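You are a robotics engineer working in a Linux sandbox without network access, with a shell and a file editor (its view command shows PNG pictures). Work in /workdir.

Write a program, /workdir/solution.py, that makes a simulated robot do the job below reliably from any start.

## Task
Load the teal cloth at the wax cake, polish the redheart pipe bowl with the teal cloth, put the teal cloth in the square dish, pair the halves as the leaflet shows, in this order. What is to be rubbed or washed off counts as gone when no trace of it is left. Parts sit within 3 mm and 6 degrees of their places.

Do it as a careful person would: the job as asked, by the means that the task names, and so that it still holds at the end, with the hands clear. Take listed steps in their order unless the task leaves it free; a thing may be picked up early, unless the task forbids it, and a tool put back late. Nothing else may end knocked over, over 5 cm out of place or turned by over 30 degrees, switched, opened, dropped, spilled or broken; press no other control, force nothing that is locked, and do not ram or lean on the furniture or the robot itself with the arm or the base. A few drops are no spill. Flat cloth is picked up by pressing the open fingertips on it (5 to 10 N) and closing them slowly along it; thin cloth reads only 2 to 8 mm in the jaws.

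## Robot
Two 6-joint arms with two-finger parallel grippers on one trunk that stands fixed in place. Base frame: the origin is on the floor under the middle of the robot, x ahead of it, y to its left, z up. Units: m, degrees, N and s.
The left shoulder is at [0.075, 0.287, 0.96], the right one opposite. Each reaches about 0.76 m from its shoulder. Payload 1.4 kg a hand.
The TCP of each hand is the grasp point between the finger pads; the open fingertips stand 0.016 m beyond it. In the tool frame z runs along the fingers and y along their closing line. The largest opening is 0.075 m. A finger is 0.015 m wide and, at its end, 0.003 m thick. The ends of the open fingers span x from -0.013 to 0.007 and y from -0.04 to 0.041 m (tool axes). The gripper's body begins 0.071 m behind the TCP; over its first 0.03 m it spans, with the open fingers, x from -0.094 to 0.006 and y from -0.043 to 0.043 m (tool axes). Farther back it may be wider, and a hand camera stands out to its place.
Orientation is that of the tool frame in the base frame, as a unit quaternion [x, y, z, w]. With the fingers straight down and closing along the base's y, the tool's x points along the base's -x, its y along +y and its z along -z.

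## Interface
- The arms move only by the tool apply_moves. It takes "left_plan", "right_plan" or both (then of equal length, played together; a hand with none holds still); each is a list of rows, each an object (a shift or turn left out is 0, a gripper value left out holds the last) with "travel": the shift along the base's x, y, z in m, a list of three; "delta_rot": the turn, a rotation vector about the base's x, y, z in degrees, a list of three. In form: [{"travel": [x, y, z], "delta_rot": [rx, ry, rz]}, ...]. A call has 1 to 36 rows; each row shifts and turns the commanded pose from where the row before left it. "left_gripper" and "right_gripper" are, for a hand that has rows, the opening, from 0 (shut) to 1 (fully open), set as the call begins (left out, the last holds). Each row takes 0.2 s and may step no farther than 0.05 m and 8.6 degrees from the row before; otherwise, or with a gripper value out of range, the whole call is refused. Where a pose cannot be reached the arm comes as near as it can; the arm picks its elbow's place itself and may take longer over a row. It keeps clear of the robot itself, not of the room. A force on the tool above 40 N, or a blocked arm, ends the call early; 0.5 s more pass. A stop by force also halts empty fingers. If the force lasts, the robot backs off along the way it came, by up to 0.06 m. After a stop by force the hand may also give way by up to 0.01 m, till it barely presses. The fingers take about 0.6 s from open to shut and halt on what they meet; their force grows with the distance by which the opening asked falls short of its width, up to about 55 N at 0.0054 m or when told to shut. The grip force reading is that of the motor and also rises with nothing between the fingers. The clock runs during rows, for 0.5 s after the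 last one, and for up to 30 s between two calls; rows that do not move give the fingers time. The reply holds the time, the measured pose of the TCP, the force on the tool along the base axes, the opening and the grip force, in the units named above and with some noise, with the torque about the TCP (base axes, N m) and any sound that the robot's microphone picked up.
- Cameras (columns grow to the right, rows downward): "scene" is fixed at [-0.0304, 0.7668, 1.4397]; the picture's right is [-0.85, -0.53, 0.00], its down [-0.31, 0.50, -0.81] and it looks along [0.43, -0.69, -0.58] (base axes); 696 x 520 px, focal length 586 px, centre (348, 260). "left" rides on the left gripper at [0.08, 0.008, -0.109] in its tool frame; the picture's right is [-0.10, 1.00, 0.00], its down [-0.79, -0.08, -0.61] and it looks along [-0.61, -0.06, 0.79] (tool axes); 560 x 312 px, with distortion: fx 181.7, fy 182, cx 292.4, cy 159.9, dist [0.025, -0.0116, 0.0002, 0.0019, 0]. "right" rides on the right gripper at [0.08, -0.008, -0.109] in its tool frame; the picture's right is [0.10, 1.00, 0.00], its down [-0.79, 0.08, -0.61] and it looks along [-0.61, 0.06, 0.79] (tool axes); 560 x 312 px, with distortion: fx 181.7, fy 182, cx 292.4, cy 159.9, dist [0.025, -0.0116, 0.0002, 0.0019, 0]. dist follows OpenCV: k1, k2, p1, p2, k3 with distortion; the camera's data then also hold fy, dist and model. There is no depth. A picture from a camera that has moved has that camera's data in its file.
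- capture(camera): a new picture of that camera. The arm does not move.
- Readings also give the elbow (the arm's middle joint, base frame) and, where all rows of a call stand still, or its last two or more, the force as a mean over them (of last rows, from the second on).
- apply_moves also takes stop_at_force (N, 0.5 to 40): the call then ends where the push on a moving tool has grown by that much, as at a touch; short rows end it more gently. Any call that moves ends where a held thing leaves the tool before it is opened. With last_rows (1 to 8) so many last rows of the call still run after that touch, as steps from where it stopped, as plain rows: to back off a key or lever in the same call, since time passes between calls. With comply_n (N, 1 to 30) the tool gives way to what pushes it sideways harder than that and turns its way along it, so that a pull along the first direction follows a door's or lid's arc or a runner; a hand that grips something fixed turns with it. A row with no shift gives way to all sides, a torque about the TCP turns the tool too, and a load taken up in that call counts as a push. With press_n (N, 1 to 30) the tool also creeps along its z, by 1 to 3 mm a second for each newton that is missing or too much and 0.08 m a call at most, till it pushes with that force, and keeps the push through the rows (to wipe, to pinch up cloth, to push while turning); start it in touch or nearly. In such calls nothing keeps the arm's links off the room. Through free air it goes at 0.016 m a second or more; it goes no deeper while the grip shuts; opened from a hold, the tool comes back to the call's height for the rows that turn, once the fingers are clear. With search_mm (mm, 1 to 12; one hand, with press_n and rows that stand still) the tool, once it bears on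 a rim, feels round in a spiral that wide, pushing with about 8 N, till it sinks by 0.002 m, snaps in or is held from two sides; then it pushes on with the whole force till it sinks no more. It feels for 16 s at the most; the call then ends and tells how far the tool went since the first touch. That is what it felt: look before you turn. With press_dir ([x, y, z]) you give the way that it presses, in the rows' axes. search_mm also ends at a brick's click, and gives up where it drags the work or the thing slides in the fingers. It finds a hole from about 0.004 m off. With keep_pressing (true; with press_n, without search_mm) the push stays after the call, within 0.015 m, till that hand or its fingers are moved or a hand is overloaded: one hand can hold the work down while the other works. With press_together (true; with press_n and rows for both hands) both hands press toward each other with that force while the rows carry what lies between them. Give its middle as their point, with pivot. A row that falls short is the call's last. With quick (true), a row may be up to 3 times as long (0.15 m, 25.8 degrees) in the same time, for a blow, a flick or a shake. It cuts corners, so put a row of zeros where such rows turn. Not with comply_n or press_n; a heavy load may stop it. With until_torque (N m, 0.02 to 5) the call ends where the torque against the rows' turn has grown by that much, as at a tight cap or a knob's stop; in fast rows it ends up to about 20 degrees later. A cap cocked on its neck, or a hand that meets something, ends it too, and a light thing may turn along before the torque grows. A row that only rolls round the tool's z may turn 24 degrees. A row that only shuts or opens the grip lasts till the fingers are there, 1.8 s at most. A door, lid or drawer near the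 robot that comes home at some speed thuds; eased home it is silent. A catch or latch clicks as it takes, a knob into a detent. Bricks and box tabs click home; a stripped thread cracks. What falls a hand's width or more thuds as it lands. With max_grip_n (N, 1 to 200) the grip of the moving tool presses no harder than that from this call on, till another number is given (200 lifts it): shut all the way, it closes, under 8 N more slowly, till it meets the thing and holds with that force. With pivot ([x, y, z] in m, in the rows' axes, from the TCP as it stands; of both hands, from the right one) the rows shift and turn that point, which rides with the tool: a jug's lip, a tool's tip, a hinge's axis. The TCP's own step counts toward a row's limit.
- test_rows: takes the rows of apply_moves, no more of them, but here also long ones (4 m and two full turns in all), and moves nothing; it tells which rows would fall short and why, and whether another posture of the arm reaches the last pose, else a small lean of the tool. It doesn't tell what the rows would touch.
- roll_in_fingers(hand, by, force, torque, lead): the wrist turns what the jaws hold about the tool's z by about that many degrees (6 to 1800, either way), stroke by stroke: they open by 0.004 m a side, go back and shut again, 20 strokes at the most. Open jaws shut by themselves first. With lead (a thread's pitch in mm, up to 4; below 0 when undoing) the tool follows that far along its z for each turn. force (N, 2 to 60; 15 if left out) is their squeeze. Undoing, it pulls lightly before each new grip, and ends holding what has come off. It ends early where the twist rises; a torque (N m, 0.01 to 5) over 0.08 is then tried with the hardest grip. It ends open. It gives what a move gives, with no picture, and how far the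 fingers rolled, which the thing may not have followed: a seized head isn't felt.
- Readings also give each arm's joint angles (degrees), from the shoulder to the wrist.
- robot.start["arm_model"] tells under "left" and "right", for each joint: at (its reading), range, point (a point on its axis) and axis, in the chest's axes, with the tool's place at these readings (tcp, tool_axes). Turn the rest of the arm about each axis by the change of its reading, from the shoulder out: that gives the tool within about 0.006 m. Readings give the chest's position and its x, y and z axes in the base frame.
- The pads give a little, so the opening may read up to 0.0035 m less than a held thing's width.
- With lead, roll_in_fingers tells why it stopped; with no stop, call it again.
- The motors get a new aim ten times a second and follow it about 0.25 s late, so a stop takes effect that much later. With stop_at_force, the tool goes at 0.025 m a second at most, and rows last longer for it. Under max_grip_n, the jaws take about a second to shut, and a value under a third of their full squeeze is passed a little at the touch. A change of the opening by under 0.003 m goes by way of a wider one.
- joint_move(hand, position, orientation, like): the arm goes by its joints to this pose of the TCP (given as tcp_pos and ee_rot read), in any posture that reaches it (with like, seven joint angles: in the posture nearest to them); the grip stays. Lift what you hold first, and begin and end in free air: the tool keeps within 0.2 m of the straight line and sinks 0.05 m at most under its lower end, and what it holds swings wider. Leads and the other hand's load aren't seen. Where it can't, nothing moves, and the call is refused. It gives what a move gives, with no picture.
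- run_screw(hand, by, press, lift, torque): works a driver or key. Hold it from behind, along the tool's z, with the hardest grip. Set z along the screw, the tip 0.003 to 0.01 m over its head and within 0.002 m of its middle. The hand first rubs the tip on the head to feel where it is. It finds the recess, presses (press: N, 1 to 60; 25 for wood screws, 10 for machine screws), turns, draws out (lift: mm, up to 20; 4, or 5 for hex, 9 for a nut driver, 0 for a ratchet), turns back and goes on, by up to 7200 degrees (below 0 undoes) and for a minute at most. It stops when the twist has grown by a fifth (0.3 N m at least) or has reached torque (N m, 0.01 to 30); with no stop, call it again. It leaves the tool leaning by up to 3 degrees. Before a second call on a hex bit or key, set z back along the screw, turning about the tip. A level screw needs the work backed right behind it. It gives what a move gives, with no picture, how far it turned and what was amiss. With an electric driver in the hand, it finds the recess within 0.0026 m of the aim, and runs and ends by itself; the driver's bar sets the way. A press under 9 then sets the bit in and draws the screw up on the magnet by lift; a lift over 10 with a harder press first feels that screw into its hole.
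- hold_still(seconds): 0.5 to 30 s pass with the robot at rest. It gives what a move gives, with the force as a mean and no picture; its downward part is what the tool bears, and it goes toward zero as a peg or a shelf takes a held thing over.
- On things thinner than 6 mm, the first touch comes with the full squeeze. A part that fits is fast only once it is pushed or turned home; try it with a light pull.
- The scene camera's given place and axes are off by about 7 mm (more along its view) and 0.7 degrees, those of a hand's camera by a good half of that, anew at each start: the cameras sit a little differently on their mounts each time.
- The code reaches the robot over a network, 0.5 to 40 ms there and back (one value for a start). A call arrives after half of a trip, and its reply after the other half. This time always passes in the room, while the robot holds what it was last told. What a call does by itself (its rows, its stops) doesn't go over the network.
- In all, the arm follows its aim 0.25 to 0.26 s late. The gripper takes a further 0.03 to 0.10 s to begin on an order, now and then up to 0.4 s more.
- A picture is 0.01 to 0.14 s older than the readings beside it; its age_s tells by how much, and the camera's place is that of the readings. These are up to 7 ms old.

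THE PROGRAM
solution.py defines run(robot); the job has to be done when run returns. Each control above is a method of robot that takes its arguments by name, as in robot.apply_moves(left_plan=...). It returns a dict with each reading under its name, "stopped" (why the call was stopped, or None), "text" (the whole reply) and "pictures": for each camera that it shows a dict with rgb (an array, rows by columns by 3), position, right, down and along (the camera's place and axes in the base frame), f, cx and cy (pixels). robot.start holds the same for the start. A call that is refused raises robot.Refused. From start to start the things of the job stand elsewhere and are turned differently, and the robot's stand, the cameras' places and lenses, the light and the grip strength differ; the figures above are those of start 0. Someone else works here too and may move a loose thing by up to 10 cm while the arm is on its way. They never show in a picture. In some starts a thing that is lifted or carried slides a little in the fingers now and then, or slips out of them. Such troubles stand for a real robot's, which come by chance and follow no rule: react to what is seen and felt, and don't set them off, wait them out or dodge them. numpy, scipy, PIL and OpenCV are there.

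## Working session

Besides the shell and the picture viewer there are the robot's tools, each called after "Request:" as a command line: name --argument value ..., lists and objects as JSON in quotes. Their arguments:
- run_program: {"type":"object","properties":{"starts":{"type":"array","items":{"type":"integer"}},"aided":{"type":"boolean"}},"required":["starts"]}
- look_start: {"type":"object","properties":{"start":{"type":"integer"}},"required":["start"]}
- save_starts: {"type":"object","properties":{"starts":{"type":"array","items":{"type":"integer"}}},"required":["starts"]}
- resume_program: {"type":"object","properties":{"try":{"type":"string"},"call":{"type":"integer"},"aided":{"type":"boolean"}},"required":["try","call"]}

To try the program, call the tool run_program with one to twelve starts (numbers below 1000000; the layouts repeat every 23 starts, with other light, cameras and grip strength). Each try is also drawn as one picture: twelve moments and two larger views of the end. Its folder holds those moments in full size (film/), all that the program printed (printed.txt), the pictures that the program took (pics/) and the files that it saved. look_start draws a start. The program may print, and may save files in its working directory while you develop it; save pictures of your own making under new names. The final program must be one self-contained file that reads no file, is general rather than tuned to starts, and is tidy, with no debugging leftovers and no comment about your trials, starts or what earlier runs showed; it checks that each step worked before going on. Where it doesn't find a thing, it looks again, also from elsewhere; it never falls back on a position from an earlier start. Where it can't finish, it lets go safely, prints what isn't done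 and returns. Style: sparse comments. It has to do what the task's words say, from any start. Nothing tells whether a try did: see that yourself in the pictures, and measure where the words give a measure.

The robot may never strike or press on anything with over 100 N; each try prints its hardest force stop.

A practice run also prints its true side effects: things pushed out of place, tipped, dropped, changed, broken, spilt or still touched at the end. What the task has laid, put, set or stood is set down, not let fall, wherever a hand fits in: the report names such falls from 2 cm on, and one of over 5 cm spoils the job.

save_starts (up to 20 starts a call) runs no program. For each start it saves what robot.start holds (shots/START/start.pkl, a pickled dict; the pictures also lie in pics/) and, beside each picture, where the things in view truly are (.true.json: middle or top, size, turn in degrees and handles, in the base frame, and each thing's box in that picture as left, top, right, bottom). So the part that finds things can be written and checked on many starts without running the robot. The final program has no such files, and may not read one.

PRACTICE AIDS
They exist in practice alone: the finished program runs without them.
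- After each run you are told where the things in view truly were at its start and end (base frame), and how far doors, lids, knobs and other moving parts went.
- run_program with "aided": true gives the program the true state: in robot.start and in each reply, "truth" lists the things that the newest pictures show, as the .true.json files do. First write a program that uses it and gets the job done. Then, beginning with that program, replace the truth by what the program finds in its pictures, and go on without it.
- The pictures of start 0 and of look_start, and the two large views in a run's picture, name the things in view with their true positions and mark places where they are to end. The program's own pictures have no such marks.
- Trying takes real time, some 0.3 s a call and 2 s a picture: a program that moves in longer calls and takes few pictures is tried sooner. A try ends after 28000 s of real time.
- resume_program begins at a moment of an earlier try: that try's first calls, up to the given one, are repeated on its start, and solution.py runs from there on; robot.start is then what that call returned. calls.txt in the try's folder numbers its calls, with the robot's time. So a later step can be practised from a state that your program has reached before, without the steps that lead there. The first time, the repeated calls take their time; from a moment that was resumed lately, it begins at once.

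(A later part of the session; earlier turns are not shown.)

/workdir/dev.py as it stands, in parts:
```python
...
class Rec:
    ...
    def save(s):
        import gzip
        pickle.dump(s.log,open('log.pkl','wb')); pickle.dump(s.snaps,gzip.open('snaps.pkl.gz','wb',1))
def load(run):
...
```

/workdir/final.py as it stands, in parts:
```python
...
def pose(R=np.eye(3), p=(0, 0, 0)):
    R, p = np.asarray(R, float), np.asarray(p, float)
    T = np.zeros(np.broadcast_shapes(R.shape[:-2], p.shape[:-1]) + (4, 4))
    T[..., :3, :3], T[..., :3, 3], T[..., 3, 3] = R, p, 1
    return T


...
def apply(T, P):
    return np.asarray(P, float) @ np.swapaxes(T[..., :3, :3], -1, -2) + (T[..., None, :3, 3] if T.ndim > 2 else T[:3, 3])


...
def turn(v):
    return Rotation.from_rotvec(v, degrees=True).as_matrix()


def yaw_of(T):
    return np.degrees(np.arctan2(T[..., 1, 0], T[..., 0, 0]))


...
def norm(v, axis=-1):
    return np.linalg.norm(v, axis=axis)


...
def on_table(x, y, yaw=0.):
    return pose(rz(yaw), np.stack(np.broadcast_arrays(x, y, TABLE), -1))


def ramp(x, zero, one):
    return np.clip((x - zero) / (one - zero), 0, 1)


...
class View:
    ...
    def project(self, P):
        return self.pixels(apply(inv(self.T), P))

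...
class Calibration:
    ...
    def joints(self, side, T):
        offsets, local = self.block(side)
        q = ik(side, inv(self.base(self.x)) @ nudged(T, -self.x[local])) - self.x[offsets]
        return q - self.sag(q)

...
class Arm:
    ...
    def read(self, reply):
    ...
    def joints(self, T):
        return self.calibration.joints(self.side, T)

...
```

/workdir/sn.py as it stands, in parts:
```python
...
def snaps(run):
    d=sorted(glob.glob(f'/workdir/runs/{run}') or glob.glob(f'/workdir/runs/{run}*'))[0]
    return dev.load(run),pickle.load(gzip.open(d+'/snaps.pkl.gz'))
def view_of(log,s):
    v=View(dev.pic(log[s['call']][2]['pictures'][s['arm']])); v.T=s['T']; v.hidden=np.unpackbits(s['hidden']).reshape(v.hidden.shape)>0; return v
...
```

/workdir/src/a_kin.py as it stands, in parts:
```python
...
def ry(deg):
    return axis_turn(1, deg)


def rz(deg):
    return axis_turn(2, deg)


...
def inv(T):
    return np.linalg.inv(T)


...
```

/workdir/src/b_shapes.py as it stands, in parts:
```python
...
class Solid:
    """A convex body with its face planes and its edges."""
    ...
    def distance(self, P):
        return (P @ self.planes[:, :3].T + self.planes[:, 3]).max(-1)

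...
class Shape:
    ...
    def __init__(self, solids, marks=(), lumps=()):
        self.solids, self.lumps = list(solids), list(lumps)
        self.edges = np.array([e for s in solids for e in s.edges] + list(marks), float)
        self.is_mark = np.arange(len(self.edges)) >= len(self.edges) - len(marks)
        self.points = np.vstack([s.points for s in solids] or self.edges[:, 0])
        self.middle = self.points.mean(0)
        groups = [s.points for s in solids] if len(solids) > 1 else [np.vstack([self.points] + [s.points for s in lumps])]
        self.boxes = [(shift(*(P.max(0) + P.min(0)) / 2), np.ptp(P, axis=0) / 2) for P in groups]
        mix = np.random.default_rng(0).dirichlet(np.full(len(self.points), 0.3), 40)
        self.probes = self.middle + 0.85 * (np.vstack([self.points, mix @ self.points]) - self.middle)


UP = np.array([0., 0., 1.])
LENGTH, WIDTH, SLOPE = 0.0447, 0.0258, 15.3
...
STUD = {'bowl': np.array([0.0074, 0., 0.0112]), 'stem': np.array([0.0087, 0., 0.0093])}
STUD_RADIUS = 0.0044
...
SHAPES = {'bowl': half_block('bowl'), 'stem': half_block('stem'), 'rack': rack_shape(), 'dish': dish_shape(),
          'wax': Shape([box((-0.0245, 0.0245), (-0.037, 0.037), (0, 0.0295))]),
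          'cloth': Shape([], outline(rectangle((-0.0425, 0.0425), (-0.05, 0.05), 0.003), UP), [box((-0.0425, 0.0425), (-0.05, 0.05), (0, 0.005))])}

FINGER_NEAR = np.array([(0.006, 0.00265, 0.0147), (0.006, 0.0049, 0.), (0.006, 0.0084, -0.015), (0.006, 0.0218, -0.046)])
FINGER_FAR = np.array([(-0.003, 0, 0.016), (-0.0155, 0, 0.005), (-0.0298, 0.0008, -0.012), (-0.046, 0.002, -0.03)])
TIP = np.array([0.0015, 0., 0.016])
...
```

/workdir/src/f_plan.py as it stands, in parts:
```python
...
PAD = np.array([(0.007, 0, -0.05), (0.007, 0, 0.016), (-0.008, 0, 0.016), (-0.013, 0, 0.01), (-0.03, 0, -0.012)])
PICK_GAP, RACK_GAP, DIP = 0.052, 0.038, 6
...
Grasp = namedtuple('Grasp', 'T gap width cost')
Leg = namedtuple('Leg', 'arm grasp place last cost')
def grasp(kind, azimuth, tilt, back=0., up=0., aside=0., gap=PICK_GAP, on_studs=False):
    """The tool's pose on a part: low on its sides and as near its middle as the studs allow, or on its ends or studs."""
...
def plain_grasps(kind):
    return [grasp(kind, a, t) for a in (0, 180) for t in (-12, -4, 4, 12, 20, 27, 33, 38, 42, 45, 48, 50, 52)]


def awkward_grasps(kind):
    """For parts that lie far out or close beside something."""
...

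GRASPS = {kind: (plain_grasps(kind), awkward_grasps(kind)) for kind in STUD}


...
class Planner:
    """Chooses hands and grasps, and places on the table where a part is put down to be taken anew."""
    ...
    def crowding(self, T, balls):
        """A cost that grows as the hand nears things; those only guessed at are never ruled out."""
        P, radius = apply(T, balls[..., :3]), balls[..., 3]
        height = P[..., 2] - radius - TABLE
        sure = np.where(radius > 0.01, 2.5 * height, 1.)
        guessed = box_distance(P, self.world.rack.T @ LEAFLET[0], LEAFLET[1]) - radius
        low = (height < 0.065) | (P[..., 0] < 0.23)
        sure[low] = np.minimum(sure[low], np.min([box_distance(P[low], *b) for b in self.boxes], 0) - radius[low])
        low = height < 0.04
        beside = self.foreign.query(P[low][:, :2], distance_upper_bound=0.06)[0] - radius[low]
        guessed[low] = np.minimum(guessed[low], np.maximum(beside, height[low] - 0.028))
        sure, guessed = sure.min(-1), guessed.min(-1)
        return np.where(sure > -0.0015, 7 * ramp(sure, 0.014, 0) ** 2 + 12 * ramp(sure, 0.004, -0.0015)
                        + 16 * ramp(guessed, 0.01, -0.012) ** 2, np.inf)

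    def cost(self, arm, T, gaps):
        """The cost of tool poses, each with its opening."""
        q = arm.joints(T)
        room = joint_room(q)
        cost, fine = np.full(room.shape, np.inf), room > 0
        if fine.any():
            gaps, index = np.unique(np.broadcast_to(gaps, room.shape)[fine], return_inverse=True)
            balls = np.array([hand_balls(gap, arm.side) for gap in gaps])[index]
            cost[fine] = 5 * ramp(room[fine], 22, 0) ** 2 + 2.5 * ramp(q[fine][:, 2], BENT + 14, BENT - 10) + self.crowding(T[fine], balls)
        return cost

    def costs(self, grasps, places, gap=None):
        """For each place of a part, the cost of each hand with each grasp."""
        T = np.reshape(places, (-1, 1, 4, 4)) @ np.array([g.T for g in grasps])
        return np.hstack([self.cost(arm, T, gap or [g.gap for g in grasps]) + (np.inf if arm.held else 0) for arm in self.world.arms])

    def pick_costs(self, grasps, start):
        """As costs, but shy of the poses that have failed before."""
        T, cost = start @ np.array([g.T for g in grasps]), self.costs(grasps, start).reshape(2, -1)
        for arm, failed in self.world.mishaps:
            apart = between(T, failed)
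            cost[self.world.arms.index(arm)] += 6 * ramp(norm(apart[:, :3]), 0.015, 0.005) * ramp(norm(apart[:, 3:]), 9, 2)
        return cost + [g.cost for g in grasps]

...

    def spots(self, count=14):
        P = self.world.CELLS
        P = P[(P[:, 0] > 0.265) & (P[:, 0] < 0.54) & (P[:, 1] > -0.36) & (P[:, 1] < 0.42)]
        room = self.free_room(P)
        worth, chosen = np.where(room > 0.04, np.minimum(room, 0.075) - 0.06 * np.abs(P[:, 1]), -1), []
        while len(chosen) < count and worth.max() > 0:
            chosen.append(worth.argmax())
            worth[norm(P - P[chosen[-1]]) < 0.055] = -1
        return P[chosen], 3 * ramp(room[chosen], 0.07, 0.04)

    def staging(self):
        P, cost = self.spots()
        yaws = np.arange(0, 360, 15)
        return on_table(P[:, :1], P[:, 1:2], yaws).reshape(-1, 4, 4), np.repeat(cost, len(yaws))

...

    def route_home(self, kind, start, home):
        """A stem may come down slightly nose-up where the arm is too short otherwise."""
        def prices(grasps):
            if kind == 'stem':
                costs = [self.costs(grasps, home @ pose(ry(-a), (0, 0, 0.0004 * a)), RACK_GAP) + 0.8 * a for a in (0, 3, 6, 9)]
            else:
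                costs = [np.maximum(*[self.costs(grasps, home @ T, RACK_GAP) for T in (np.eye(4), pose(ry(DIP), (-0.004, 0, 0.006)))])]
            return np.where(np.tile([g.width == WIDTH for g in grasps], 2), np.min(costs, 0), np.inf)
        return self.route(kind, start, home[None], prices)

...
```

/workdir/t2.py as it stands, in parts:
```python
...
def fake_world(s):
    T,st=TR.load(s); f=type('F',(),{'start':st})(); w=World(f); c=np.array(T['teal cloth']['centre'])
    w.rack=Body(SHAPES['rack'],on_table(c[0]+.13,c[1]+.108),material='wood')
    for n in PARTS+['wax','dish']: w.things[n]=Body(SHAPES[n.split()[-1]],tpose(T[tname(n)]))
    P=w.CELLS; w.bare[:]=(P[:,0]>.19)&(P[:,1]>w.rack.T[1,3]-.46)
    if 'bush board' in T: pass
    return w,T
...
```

```bash
cd /workdir && awk '$1>=236 && $1<=262' runs/024_start41/trace.txt | cut -c1-170; echo ...; grep "boxwood bowl" runs/024_start41/trace.txt | awk '$1>262' | cut -c1-170; python - <<'EOF'
import dev
log=dev.load('024_start41')
print(log[254][2]['text'][:600])
last=None
for i,(a,b,r) in enumerate(log):
    for t in (r or {}).get('truth',[]) if isinstance(r,dict) else []:
        if t['name']=='boxwood pipe bowl':
            k=(tuple(t['centre']),t.get('yaw'),t.get('tilt'))
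            if k!=last and (last is None or t['centre'][2]<.77): print(i,k)
            last=k
EOF
```

```text
236 p66 t486 examine redheart bowl [0.3 0.1 3.6 -0.3 -1.7 0.5] 0.82 0.58 TRUE [0.0, -124.0, 27.0] 0.0 0
240 p67 t498 examine redheart bowl [0.6 -0.1 0.3 0.1 -0.1 0.0] 0.86 0.86 TRUE [0.0, -124.0, 27.0] 0.0 0
240 p67 t498 DONE redheart bowl TRUE [0.0, -124.0, 27.0] 0.0 0
240 p67 t498 LEG boxwood bowl left True 13.47 tilt 38.00 gap 52.00 [581.9 193.9] 0.25
245 p69 t508 reach 0.03 True 0.94 [-3.1 -0.7 -1.5 0.1 0.5 -0.7]
249 p70 t512 reach 0.00 True 0.89 [1.6 0.3 2.0 0.0 -0.1 0.6]
252 p70 t517 shut 25.50
253 p71 t517 in hand [-0.8 0.7 0.4 -0.7 0.3 0.1]
254 p71 t520 TROUBLE the left arm was stopped: stopped in row 8 (left hand): the held thing left the tool; the commanded pose is now the measured one
254 p71 t520 LEG ebony bowl left True 14.57 tilt 42.00 gap 52.00 [582.7 8.2] 0.25
254 p71 t520 RESYNC left
259 p73 t527 reach 0.03 True 0.96 [0.2 0.1 0.6 0.1 -0.2 -0.1]
261 p74 t529 reach 0.00 True 0.99 [-1.0 -0.0 0.9 -0.3 0.1 0.1]
262 p74 t532 shut 25.50
...
453 p150 t823 LEG boxwood bowl left True 13.47 tilt 38.00 gap 52.00 [581.9 193.9] 0.25
525 p175 t914 TROUBLE the boxwood bowl does not go into its place
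587 p198 t1016 seeking boxwood bowl [458.2 119.7 754.3]
589 p199 t1020 seeking boxwood bowl [458.2 119.7 754.3]
592 p200 t1026 LEG boxwood bowl left True 13.47 tilt 38.00 gap 52.00 [581.9 193.9] 0.25
629 p216 t1088 TROUBLE the boxwood bowl does not go into its place
639 p220 t1102 LEG boxwood bowl left True 13.47 tilt 38.00 gap 52.00 [581.9 193.9] 0.25
644 p222 t1111 TROUBLE the boxwood bowl has moved
646 p222 t1115 LEG boxwood bowl left True 34.08 tilt 20.00 gap 52.00 [581.9 193.9] 0.25
648 p223 t1119 TROUBLE the boxwood bowl is not where it was
648 p223 t1119 seeking boxwood bowl [381.3 -74.4 754.3]
651 p224 t1128 seeking boxwood bowl [381.3 -74.4 754.3]
653 p225 t1130 LEG boxwood bowl left True 13.78 tilt 51.00 gap 52.00 [581.9 193.9] 0.25
677 p234 t1172 examine boxwood bowl [-10.4 0.2 1.1 -0.0 13.6 1.1] 0.92 0.43 TRUE [-5.0, 123.0, 24.0] 0.0 156
680 p235 t1177 examine boxwood bowl [-0.8 -0.2 -0.1 0.1 0.2 -0.0] 0.49 0.49 TRUE [-5.0, 123.0, 24.0] 0.0 156
682 p236 t1180 examine boxwood bowl [-0.9 -0.2 -0.1 0.1 0.1 1.2] 0.41 0.41 TRUE [-5.0, 123.0, 24.0] 0.0 156
684 p237 t1184 examine boxwood bowl [-0.6 -0.7 -0.1 0.1 0.5 1.0] 0.44 0.44 TRUE [-5.0, 123.0, 24.0] 0.0 156
684 p237 t1184 TROUBLE the boxwood bowl is not in its place
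684 p237 t1184 LEG boxwood bowl left True 13.81 tilt 51.00 gap 52.00 [581.9 193.9] 0.25
713 p250 t1233 examine boxwood bowl [-8.9 -0.1 1.7 -0.1 10.3 0.2] 0.76 0.52 TRUE [-6.0, 123.0, 24.0] 0.0 155
716 p251 t1238 examine boxwood bowl [-1.7 -0.5 -0.2 0.0 0.1 -0.5] 0.49 0.49 TRUE [-6.0, 123.0, 24.0] 0.0 155
718 p252 t1241 examine boxwood bowl [-12.0 -0.5 9.1 3.9 3.4 2.1] 0.62 0.40 TRUE [-6.0, 123.0, 24.0] 0.0 155
720 p253 t1245 examine boxwood bowl [-1.5 -0.7 -0.2 -0.1 0.3 0.4] 0.41 0.41 TRUE [-6.0, 123.0, 24.0] 0.0 155
720 p253 t1245 TROUBLE the boxwood bowl is not in its place
720 p253 t1245 TROUBLE these are not in their places: boxwood bowl, boxwood stem
t: 519.9
left_tcp_pos: [0.5021, 0.2258, 0.8389]
left_ee_rot: [0.321, 0.892, -0.102, 0.303]
left_contact_force: [0.8, 0.4, -0.3]
left_wrist_torque: [0.02, -0.02, 0.03]
left_finger_gap: 0.0
left_finger_force: 0.1
left_joint angles: [5.0, 26.8, 0.0, 109.4, 11.3, 70.5, -28.9]
left_elbow: [0.1978, 0.288, 1.1959]
right_tcp_pos: [0.2731, -0.3935, 0.9257]
right_ee_rot: [-0.018, 0.996, -0.019, 0.081]
right_contact_force: [0.5, -1.1, 0.3]
right_wrist_torque: [-0.02, 0.0, 0.02]
right_finger_gap: 0.075
right_finger_force: 0.0
right_joint angles: [-20.4, -7.4, 0.0, 123.1, 54.9, 88.7, -22.4]
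right_elbow: [0
0 ((0.505, 0.219, 0.757), -38.0, 0)
252 ((0.505, 0.219, 0.758), -38.0, 0)
254 ((0.442, 0.171, 0.751), -5.0, 165)
467 ((0.442, 0.172, 0.751), -1.0, 165)
474 ((0.58, 0.184, 0.765), -1.0, 153)
481 ((0.58, 0.184, 0.765), -1.0, 152)
483 ((0.58, 0.184, 0.766), -1.0, 152)
486 ((0.58, 0.184, 0.765), -1.0, 153)
494 ((0.583, 0.182, 0.769), 0.0, 168)
499 ((0.583, 0.183, 0.769), 0.0, 168)
505 ((0.582, 0.183, 0.768), 0.0, 167)
530 ((0.459, 0.113, 0.756), 0.0, 177)
532 ((0.464, 0.112, 0.754), 0.0, 173)
534 ((0.467, 0.11, 0.753), 0.0, 170)
536 ((0.464, 0.11, 0.751), 0.0, 165)
601 ((0.465, 0.113, 0.751), 5.0, 164)
608 ((0.58, 0.184, 0.765), 0.0, 159)
610 ((0.582, 0.184, 0.766), 0.0, 164)
617 ((0.581, 0.184, 0.765), 0.0, 159)
619 ((0.582, 0.183, 0.766), 0.0, 163)
626 ((0.579, 0.184, 0.765), 0.0, 158)
628 ((0.582, 0.183, 0.766), 0.0, 163)
633 ((0.448, 0.111, 0.757), 0.0, 164)
635 ((0.45, 0.11, 0.751), 0.0, 165)
664 ((0.451, 0.108, 0.751), 0.0, 165)
671 ((0.578, 0.183, 0.765), 0.0, 158)
673 ((0.581, 0.183, 0.765), 0.0, 159)
675 ((0.58, 0.183, 0.764), 0.0, 156)
691 ((0.58, 0.184, 0.764), -1.0, 155)
698 ((0.579, 0.186, 0.767), 1.0, 165)
700 ((0.582, 0.185, 0.768), 0.0, 167)
707 ((0.576, 0.184, 0.766), 0.0, 160)
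709 ((0.582, 0.184, 0.767), 0.0, 165)
711 ((0.579, 0.183, 0.764), 0.0, 155)
```

```bash
cd /workdir
cat > crop.py <<'EOF'
"""crop.py RUN name "[pics]" scale : crops round a thing"""
from sn import *
log,S=snaps(sys.argv[1]); n=sys.argv[2].replace('_',' '); ims=[]
for k in eval(sys.argv[3]):
    s=S[k-1]; v=view_of(log,s)
    if n not in s['things']: continue
    u=np.clip(v.project(apply(s['things'][n][0],(0,0,.014))).astype(int),40,v.size-41)
    im=cv2.resize(v.rgb[u[1]-40:u[1]+40,u[0]-40:u[0]+40,::-1].astype(np.uint8),None,fx=3,fy=3,interpolation=cv2.INTER_CUBIC)
    cv2.putText(im,f"p{k} {s['things'][n][2]:.2f}",(4,18),0,.6,(0,0,255),2); ims.append(im)
save(ims,6)
EOF
python crop.py 024_start41 boxwood_bowl "[68,69,72,76,151,152,153,198,200,201,224,226]"
```

```text
(no output)
```

View /workdir/v/a.jpg

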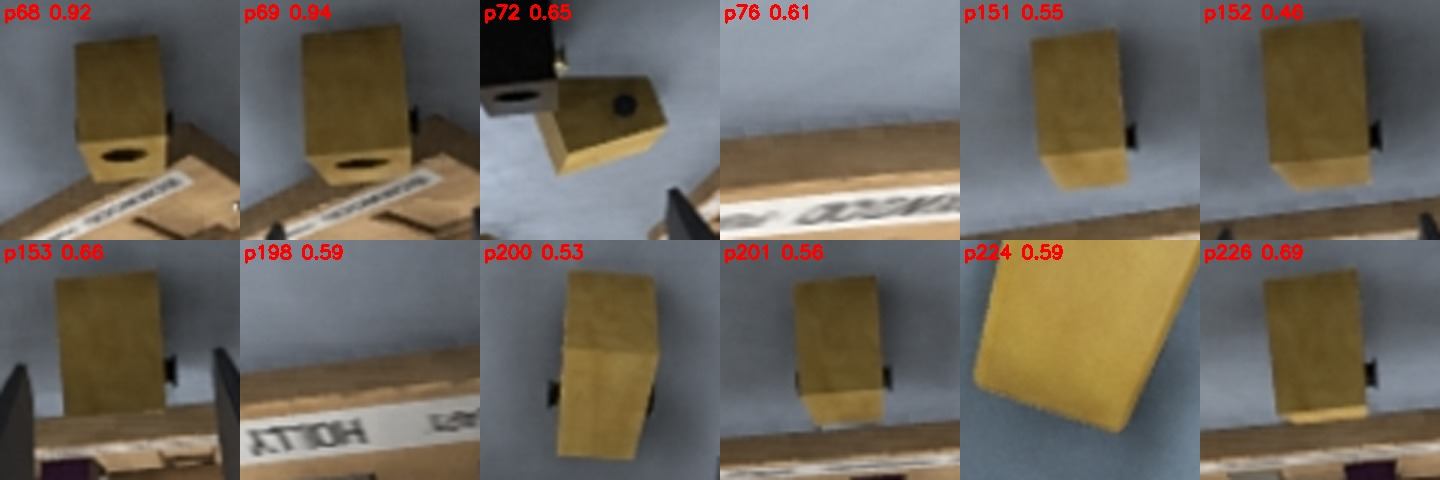

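```bash
cd /workdir && rm -rf old/src024 && cp -r src old/src024 && python - <<'EOF'
def sub(p,a,b,n=1):
    s=open(p).read(); assert s.count(a)>=1,(p,a); assert n==0 or s.count(a)==n,(p,a,s.count(a)); open(p,'w').write(s.replace(a,b))
B,E,F,G,H=['src/'+x for x in ('b_shapes.py','e_world.py','f_plan.py','g_hands.py','h_job.py')]
sub(B,"""        self.middle = self.points.mean(0)
        groups = [s.points for s in solids] if len(solids) > 1 else [np.vstack([self.points] + [s.points for s in lumps])]
""","""        self.middle, self.corners = self.points.mean(0), np.vstack([self.points] + [s.points for s in lumps])
        groups = [s.points for s in solids] if len(solids) > 1 else [self.corners]
""")
sub(B,"""FINGER_NEAR = np""","""
def lying(shape, down):
    \"\"\"The pose in which a part lies still on the side that faces this way, with its middle over the origin.\"\"\"
    planes = Solid(shape.corners).planes
    depth = -planes @ np.r_[shape.middle, 1]
    k = np.where(planes[:, :3] @ down > 0.9, depth, 1).argmin()
    R = Rotation.align_vectors([-UP, (0.6, 0.8, 0)], [planes[k, :3], (0.6, 0.8, 0)], [1, 1e-6])[0].as_matrix()
    return pose(R, depth[k] * UP - R @ shape.middle)


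def settled(kind, T):
    \"\"\"Where a part that is let go at the table comes to rest.\"\"\"
    rest = max(RESTS[kind], key=lambda rest: rest[2, :3] @ T[2, :3])
    return on_table(*apply(T, SHAPES[kind].middle)[:2], yaw_of(T @ inv(rest))) @ rest


def upright(T):
    return T[2, 2] > 0.9


FACING = np.array([(0, 0, -1), (0, 0, 1), (0, 1, 0), (0, -1, 0), (1, 0, 0), (-1, 0, 0)])
RESTS = {'bowl': [lying(SHAPES['bowl'], down) for down in FACING], 'stem': [lying(SHAPES['stem'], down) for down in FACING[:5]]}
FINGER_NEAR = np""")

sub(F,"""GRASPS = {kind: (plain_grasps(kind), awkward_grasps(kind)) for kind in STUD}
""","""def turning_grasps(kind):
    \"\"\"Grasps from all round, on the sides or the ends, each with as much of the pads on the wood as its depth allows.\"\"\"
    shape, block, grasps = SHAPES[kind], np.eye(3) if kind == 'bowl' else ry(-SLOPE), []
    finger = Solid(np.vstack([PAD + (0, y, 0) for y in (-1, 1)]))
    pad = np.array([(x, y, z) for x in (-0.007, -0.003, 0.001, 0.005) for y in (-1, 1) for z in (0.014, 0.01, 0.006, 0.002)])
    asides = np.arange(-0.016, 0.0161, 0.001)
    for across, width in ((0, WIDTH), (180, WIDTH), (90, LENGTH), (-90, LENGTH)):
        for R in block @ rz(across) @ ry(np.arange(0, 360, 8)):
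            for depth in (-0.012, -0.006, 0., 0.006):
                T = pose(R, shape.middle + (np.outer(asides, (1, 0, 0)) + (0, 0, depth - TIP[2])) @ R.T)
                share = ramp(shape.solids[0].distance(apply(T, pad * (1, width / 2 - 0.003, 1))), 0.0005, -0.0025).reshape(-1, 4, 2, 4).mean((1, 3)).min(1)
                on_stud = (width == WIDTH) & (finger.distance(apply(inv(T), [STUD[kind]]))[:, 0] < STUD_RADIUS + 0.003)
                cost = 12 * (1 - share) ** 2 + 120 * np.hypot(asides, depth) + 99 * on_stud
                if cost.min() < 8:
                    grasps.append(Grasp(T[cost.argmin()], max(PICK_GAP, width + 0.022), width, cost.min()))
    return grasps


GRASPS = {kind: (plain_grasps(kind), awkward_grasps(kind), turning_grasps(kind)) for kind in STUD}
""")
sub(F,"""        sure = np.where(radius > 0.01, 2.5 * height, 1.)
""","""        sure = np.where(radius > 0.01, 2.5 * height, np.where(height > 0.001, 1., height))
""")
sub(F,"""        cost, fine = np.full(room.shape, np.inf), room > 0
""","""        cost, fine = np.full(room.shape, np.inf), (room > 0) & (T[..., 2, 2] < -0.3)
""")
sub(F,"""        T = np.reshape(places, (-1, 1, 4, 4)) @ np.array([g.T for g in grasps])
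        return np.hstack([self.cost(arm, T, gap or [g.gap for g in grasps]) + (np.inf if arm.held else 0) for arm in self.world.arms])
""","""        places, tools, gaps = np.reshape(places, (-1, 1, 4, 4)), np.array([g.T for g in grasps]), gap or [g.gap for g in grasps]
        return np.block([[self.cost(arm, places[k:k + 50] @ tools, gaps) + (np.inf if arm.held else 0) for arm in self.world.arms]
                         for k in range(0, len(places), 50)])
""")
sub(F,"""    def spots(self, count=14):""","""    def spots(self, count=14):""")
s=open(F).read(); a=s.index("    def staging(self):"); b=s.index("    def route_home(self")
s=s[:a]+'''    def staging(self, rests=(np.eye(4),), count=14, step=15):
        """Poses for a part on the free spots, turned all ways, with the cost of each."""
        P, cost = self.spots(count)
        places = on_table(P[:, :1], P[:, 1:2], np.arange(0, 360, step))[:, :, None] @ np.array(rests)
        return places.reshape(-1, 4, 4), np.repeat(cost, places[0].size // 16)

    def cheapest(self, grasps, start, goals, table, staging):
        """The first leg of the cheapest way to any goal; the table prices each goal for each hand and grasp."""
        leg = 10 + np.tile([g.cost for g in grasps], 2)
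        first = 10 + self.pick_costs(grasps, start).ravel()
        places, ahead = goals, table.min(0)
        if (first + ahead).min() > 20 + ahead.min():
            stages, extra = staging()
            middle, places = self.costs(grasps, stages), np.concatenate([goals, stages])
            for _ in range(3):
                table = np.vstack([table[:len(goals)], middle + (extra + (middle + leg + ahead).min(1))[:, None]])
                ahead = table.min(0)
        k = (first + ahead).argmin()
        best = table[:, k].argmin()
        return Leg(self.world.arms[k // len(grasps)], grasps[k % len(grasps)], places[best], best < len(goals), (first + ahead)[k])

    def route(self, kind, start, goals, goal_costs):
        if not upright(start):
            return self.route_upright(kind, start)
        grasps, awkward, _ = GRASPS[kind]
        cost = self.pick_costs(awkward, start).min(0)
        grasps = grasps + [awkward[k] for k in np.argsort(cost)[:14] if np.isfinite(cost[k])]
        return self.cheapest(grasps, start, goals, goal_costs(grasps), self.staging)

    def route_upright(self, kind, start):
        """Each leg turns a fallen part by a quarter at most. The last may leave it on an edge, from which it tips upright."""
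        tips = np.array([(0, 0, 0)] + [s * a * np.eye(3)[k] for s in (1, -1) for a in (12, 24) for k in (0, 1)])
        lows = (SHAPES[kind].corners @ turn(tips)[:, 2].T).min(0)
        goals, extra = self.staging(pose(turn(tips), -np.outer(lows, UP)), 5, 30)
        grasps = GRASPS[kind][2]
        table = self.costs(grasps, goals) + (extra + np.resize(0.2 * norm(tips), len(goals)))[:, None]
        leg = self.cheapest(grasps, start, goals, table, lambda: self.staging(RESTS[kind][1:], 5, 30))
        return leg._replace(last=False, cost=leg.cost / 2)

'''+s[b:]
open(F,'w').write(s)
EOF
cat > t6.py <<'EOF'
from t2 import *
np.set_printoptions(suppress=True,precision=1)
for k in RESTS:
    print(k,len(GRASPS[k][2]),[(np.round(r[2,:3],2).tolist(),round(apply(r,SHAPES[k].middle)[2]*1e3,1)) for r in RESTS[k]])
w,T=fake_world(int(sys.argv[1])); rng=np.random.default_rng(0)
for n in ('boxwood bowl','holly stem'):
  kind=n.split()[1]; p0=w.things[n].middle
  for i,rest in enumerate(RESTS[kind][1:],1):
   for yaw in rng.integers(0,360,2):
    S=on_table(*p0[:2],yaw)@rest; txt=f'{kind} {i} yaw {yaw}:'; t=time.time()
    for leg in range(5):
        r=Planner(w,[n]).route_upright(kind,S)
        if not np.isfinite(r.cost): txt+=' NONE'; break
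        def lean(G): return f"{np.degrees(np.arccos(-G[2,2]))*-np.sign(G[2,0]):.0f}/{r.arm.joints(G)[5]:.0f}"
        N=settled(kind,r.place); j=int(np.argmax([x[2,:3]@N[2,:3] for x in RESTS[kind]]))
        txt+=f" [{2*r.cost:.0f}] {r.arm.name[0]}{'E' if r.grasp.width>.04 else ''} g{r.grasp.cost:.1f} {lean(S@r.grasp.T)}>{lean(r.place@r.grasp.T)} ->{j}({np.degrees(np.arccos(min(1,N[2,:3]@r.place[2,:3]))):.0f})"
        S=N
        if upright(S): break
    print(txt,f'{time.time()-t:.0f}s')
EOF
time python t6.py 18
```

```text
bowl 520 [([0.0, 0.0, 1.0], np.float64(14.3)), ([-0.26, 0.0, -0.96], np.float64(13.8)), ([0.17, -0.99, -0.0], np.float64(16.5)), ([0.17, 0.99, 0.0], np.float64(16.5)), ([-1.0, 0.0, 0.0], np.float64(22.3)), ([1.0, -0.0, 0.0], np.float64(22.3))]
stem 320 [([0.0, 0.0, 1.0], np.float64(7.1)), ([0.26, -0.0, -0.96], np.float64(7.4)), ([0.14, -0.99, 0.06], np.float64(16.0)), ([0.14, 0.99, 0.06], np.float64(16.0)), ([-0.96, 0.0, -0.26], np.float64(22.3))]
bowl 1 yaw 306: [21] l g0.8 49/72>-26/-61 ->4(0) [10] l g0.0 -38/78>52/-79 ->0(0) 7s
bowl 1 yaw 229: [21] l g0.8 49/-12>-26/-61 ->4(0) [10] l g0.0 -38/78>52/-79 ->0(0) 7s
bowl 2 yaw 184: [22] lE g0.3 51/-16>51/-44 ->2(0) [11] rE g0.8 55/23>-36/86 ->0(0) 7s
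bowl 2 yaw 97: [21] lE g7.8 55/84>-36/59 ->0(0) 4s
bowl 3 yaw 110: [35] lE g5.7 -17/74>52/-35 ->0(24) 4s
bowl 3 yaw 14: [21] lE g0.3 51/-15>51/-28 ->3(0) [11] rE g0.8 55/76>-36/86 ->0(0) 6s
bowl 4 yaw 27: [21] l g0.7 2/0>2/88 ->4(0) [10] l g0.0 -38/70>52/-79 ->0(0) 6s
bowl 4 yaw 5: [21] l g0.7 2/-20>2/88 ->4(0) [10] l g0.0 -38/70>52/-79 ->0(0) 6s
bowl 5 yaw 63: [14] l g3.4 54/34>-36/61 ->0(0) 3s
bowl 5 yaw 292: [18] l g6.0 -38/63>52/-83 ->0(0) 3s
stem 1 yaw 233: [34] r g6.9 40/-43>-50/-66 ->4(0) [15] l g2.2 54/-6>-39/56 ->0(12) 4s
stem 1 yaw 328: [34] r g6.9 40/61>-50/-66 ->4(0) [15] l g2.2 54/-6>-39/56 ->0(12) 4s
stem 2 yaw 181: [29] rE g3.7 36/-46>36/18 ->2(0) [16] lE g3.2 53/-79>-36/61 ->0(12) 4s
stem 2 yaw 218: [29] rE g3.7 36/-6>36/18 ->2(0) [16] lE g3.2 53/-79>-36/61 ->0(12) 4s
stem 3 yaw 349: [21] rE g4.1 38/105>-30/44 ->0(24) 2s
stem 3 yaw 262: [19] rE g4.1 38/6>-30/44 ->0(24) 2s
stem 4 yaw 227: [16] r g1.3 38/-21>-43/82 ->0(24) 2s
stem 4 yaw 195: [16] l g1.3 38/15>-43/55 ->0(24) 2s
real	1m14.714s
user	2m22.160s
sys	0m3.071s
```

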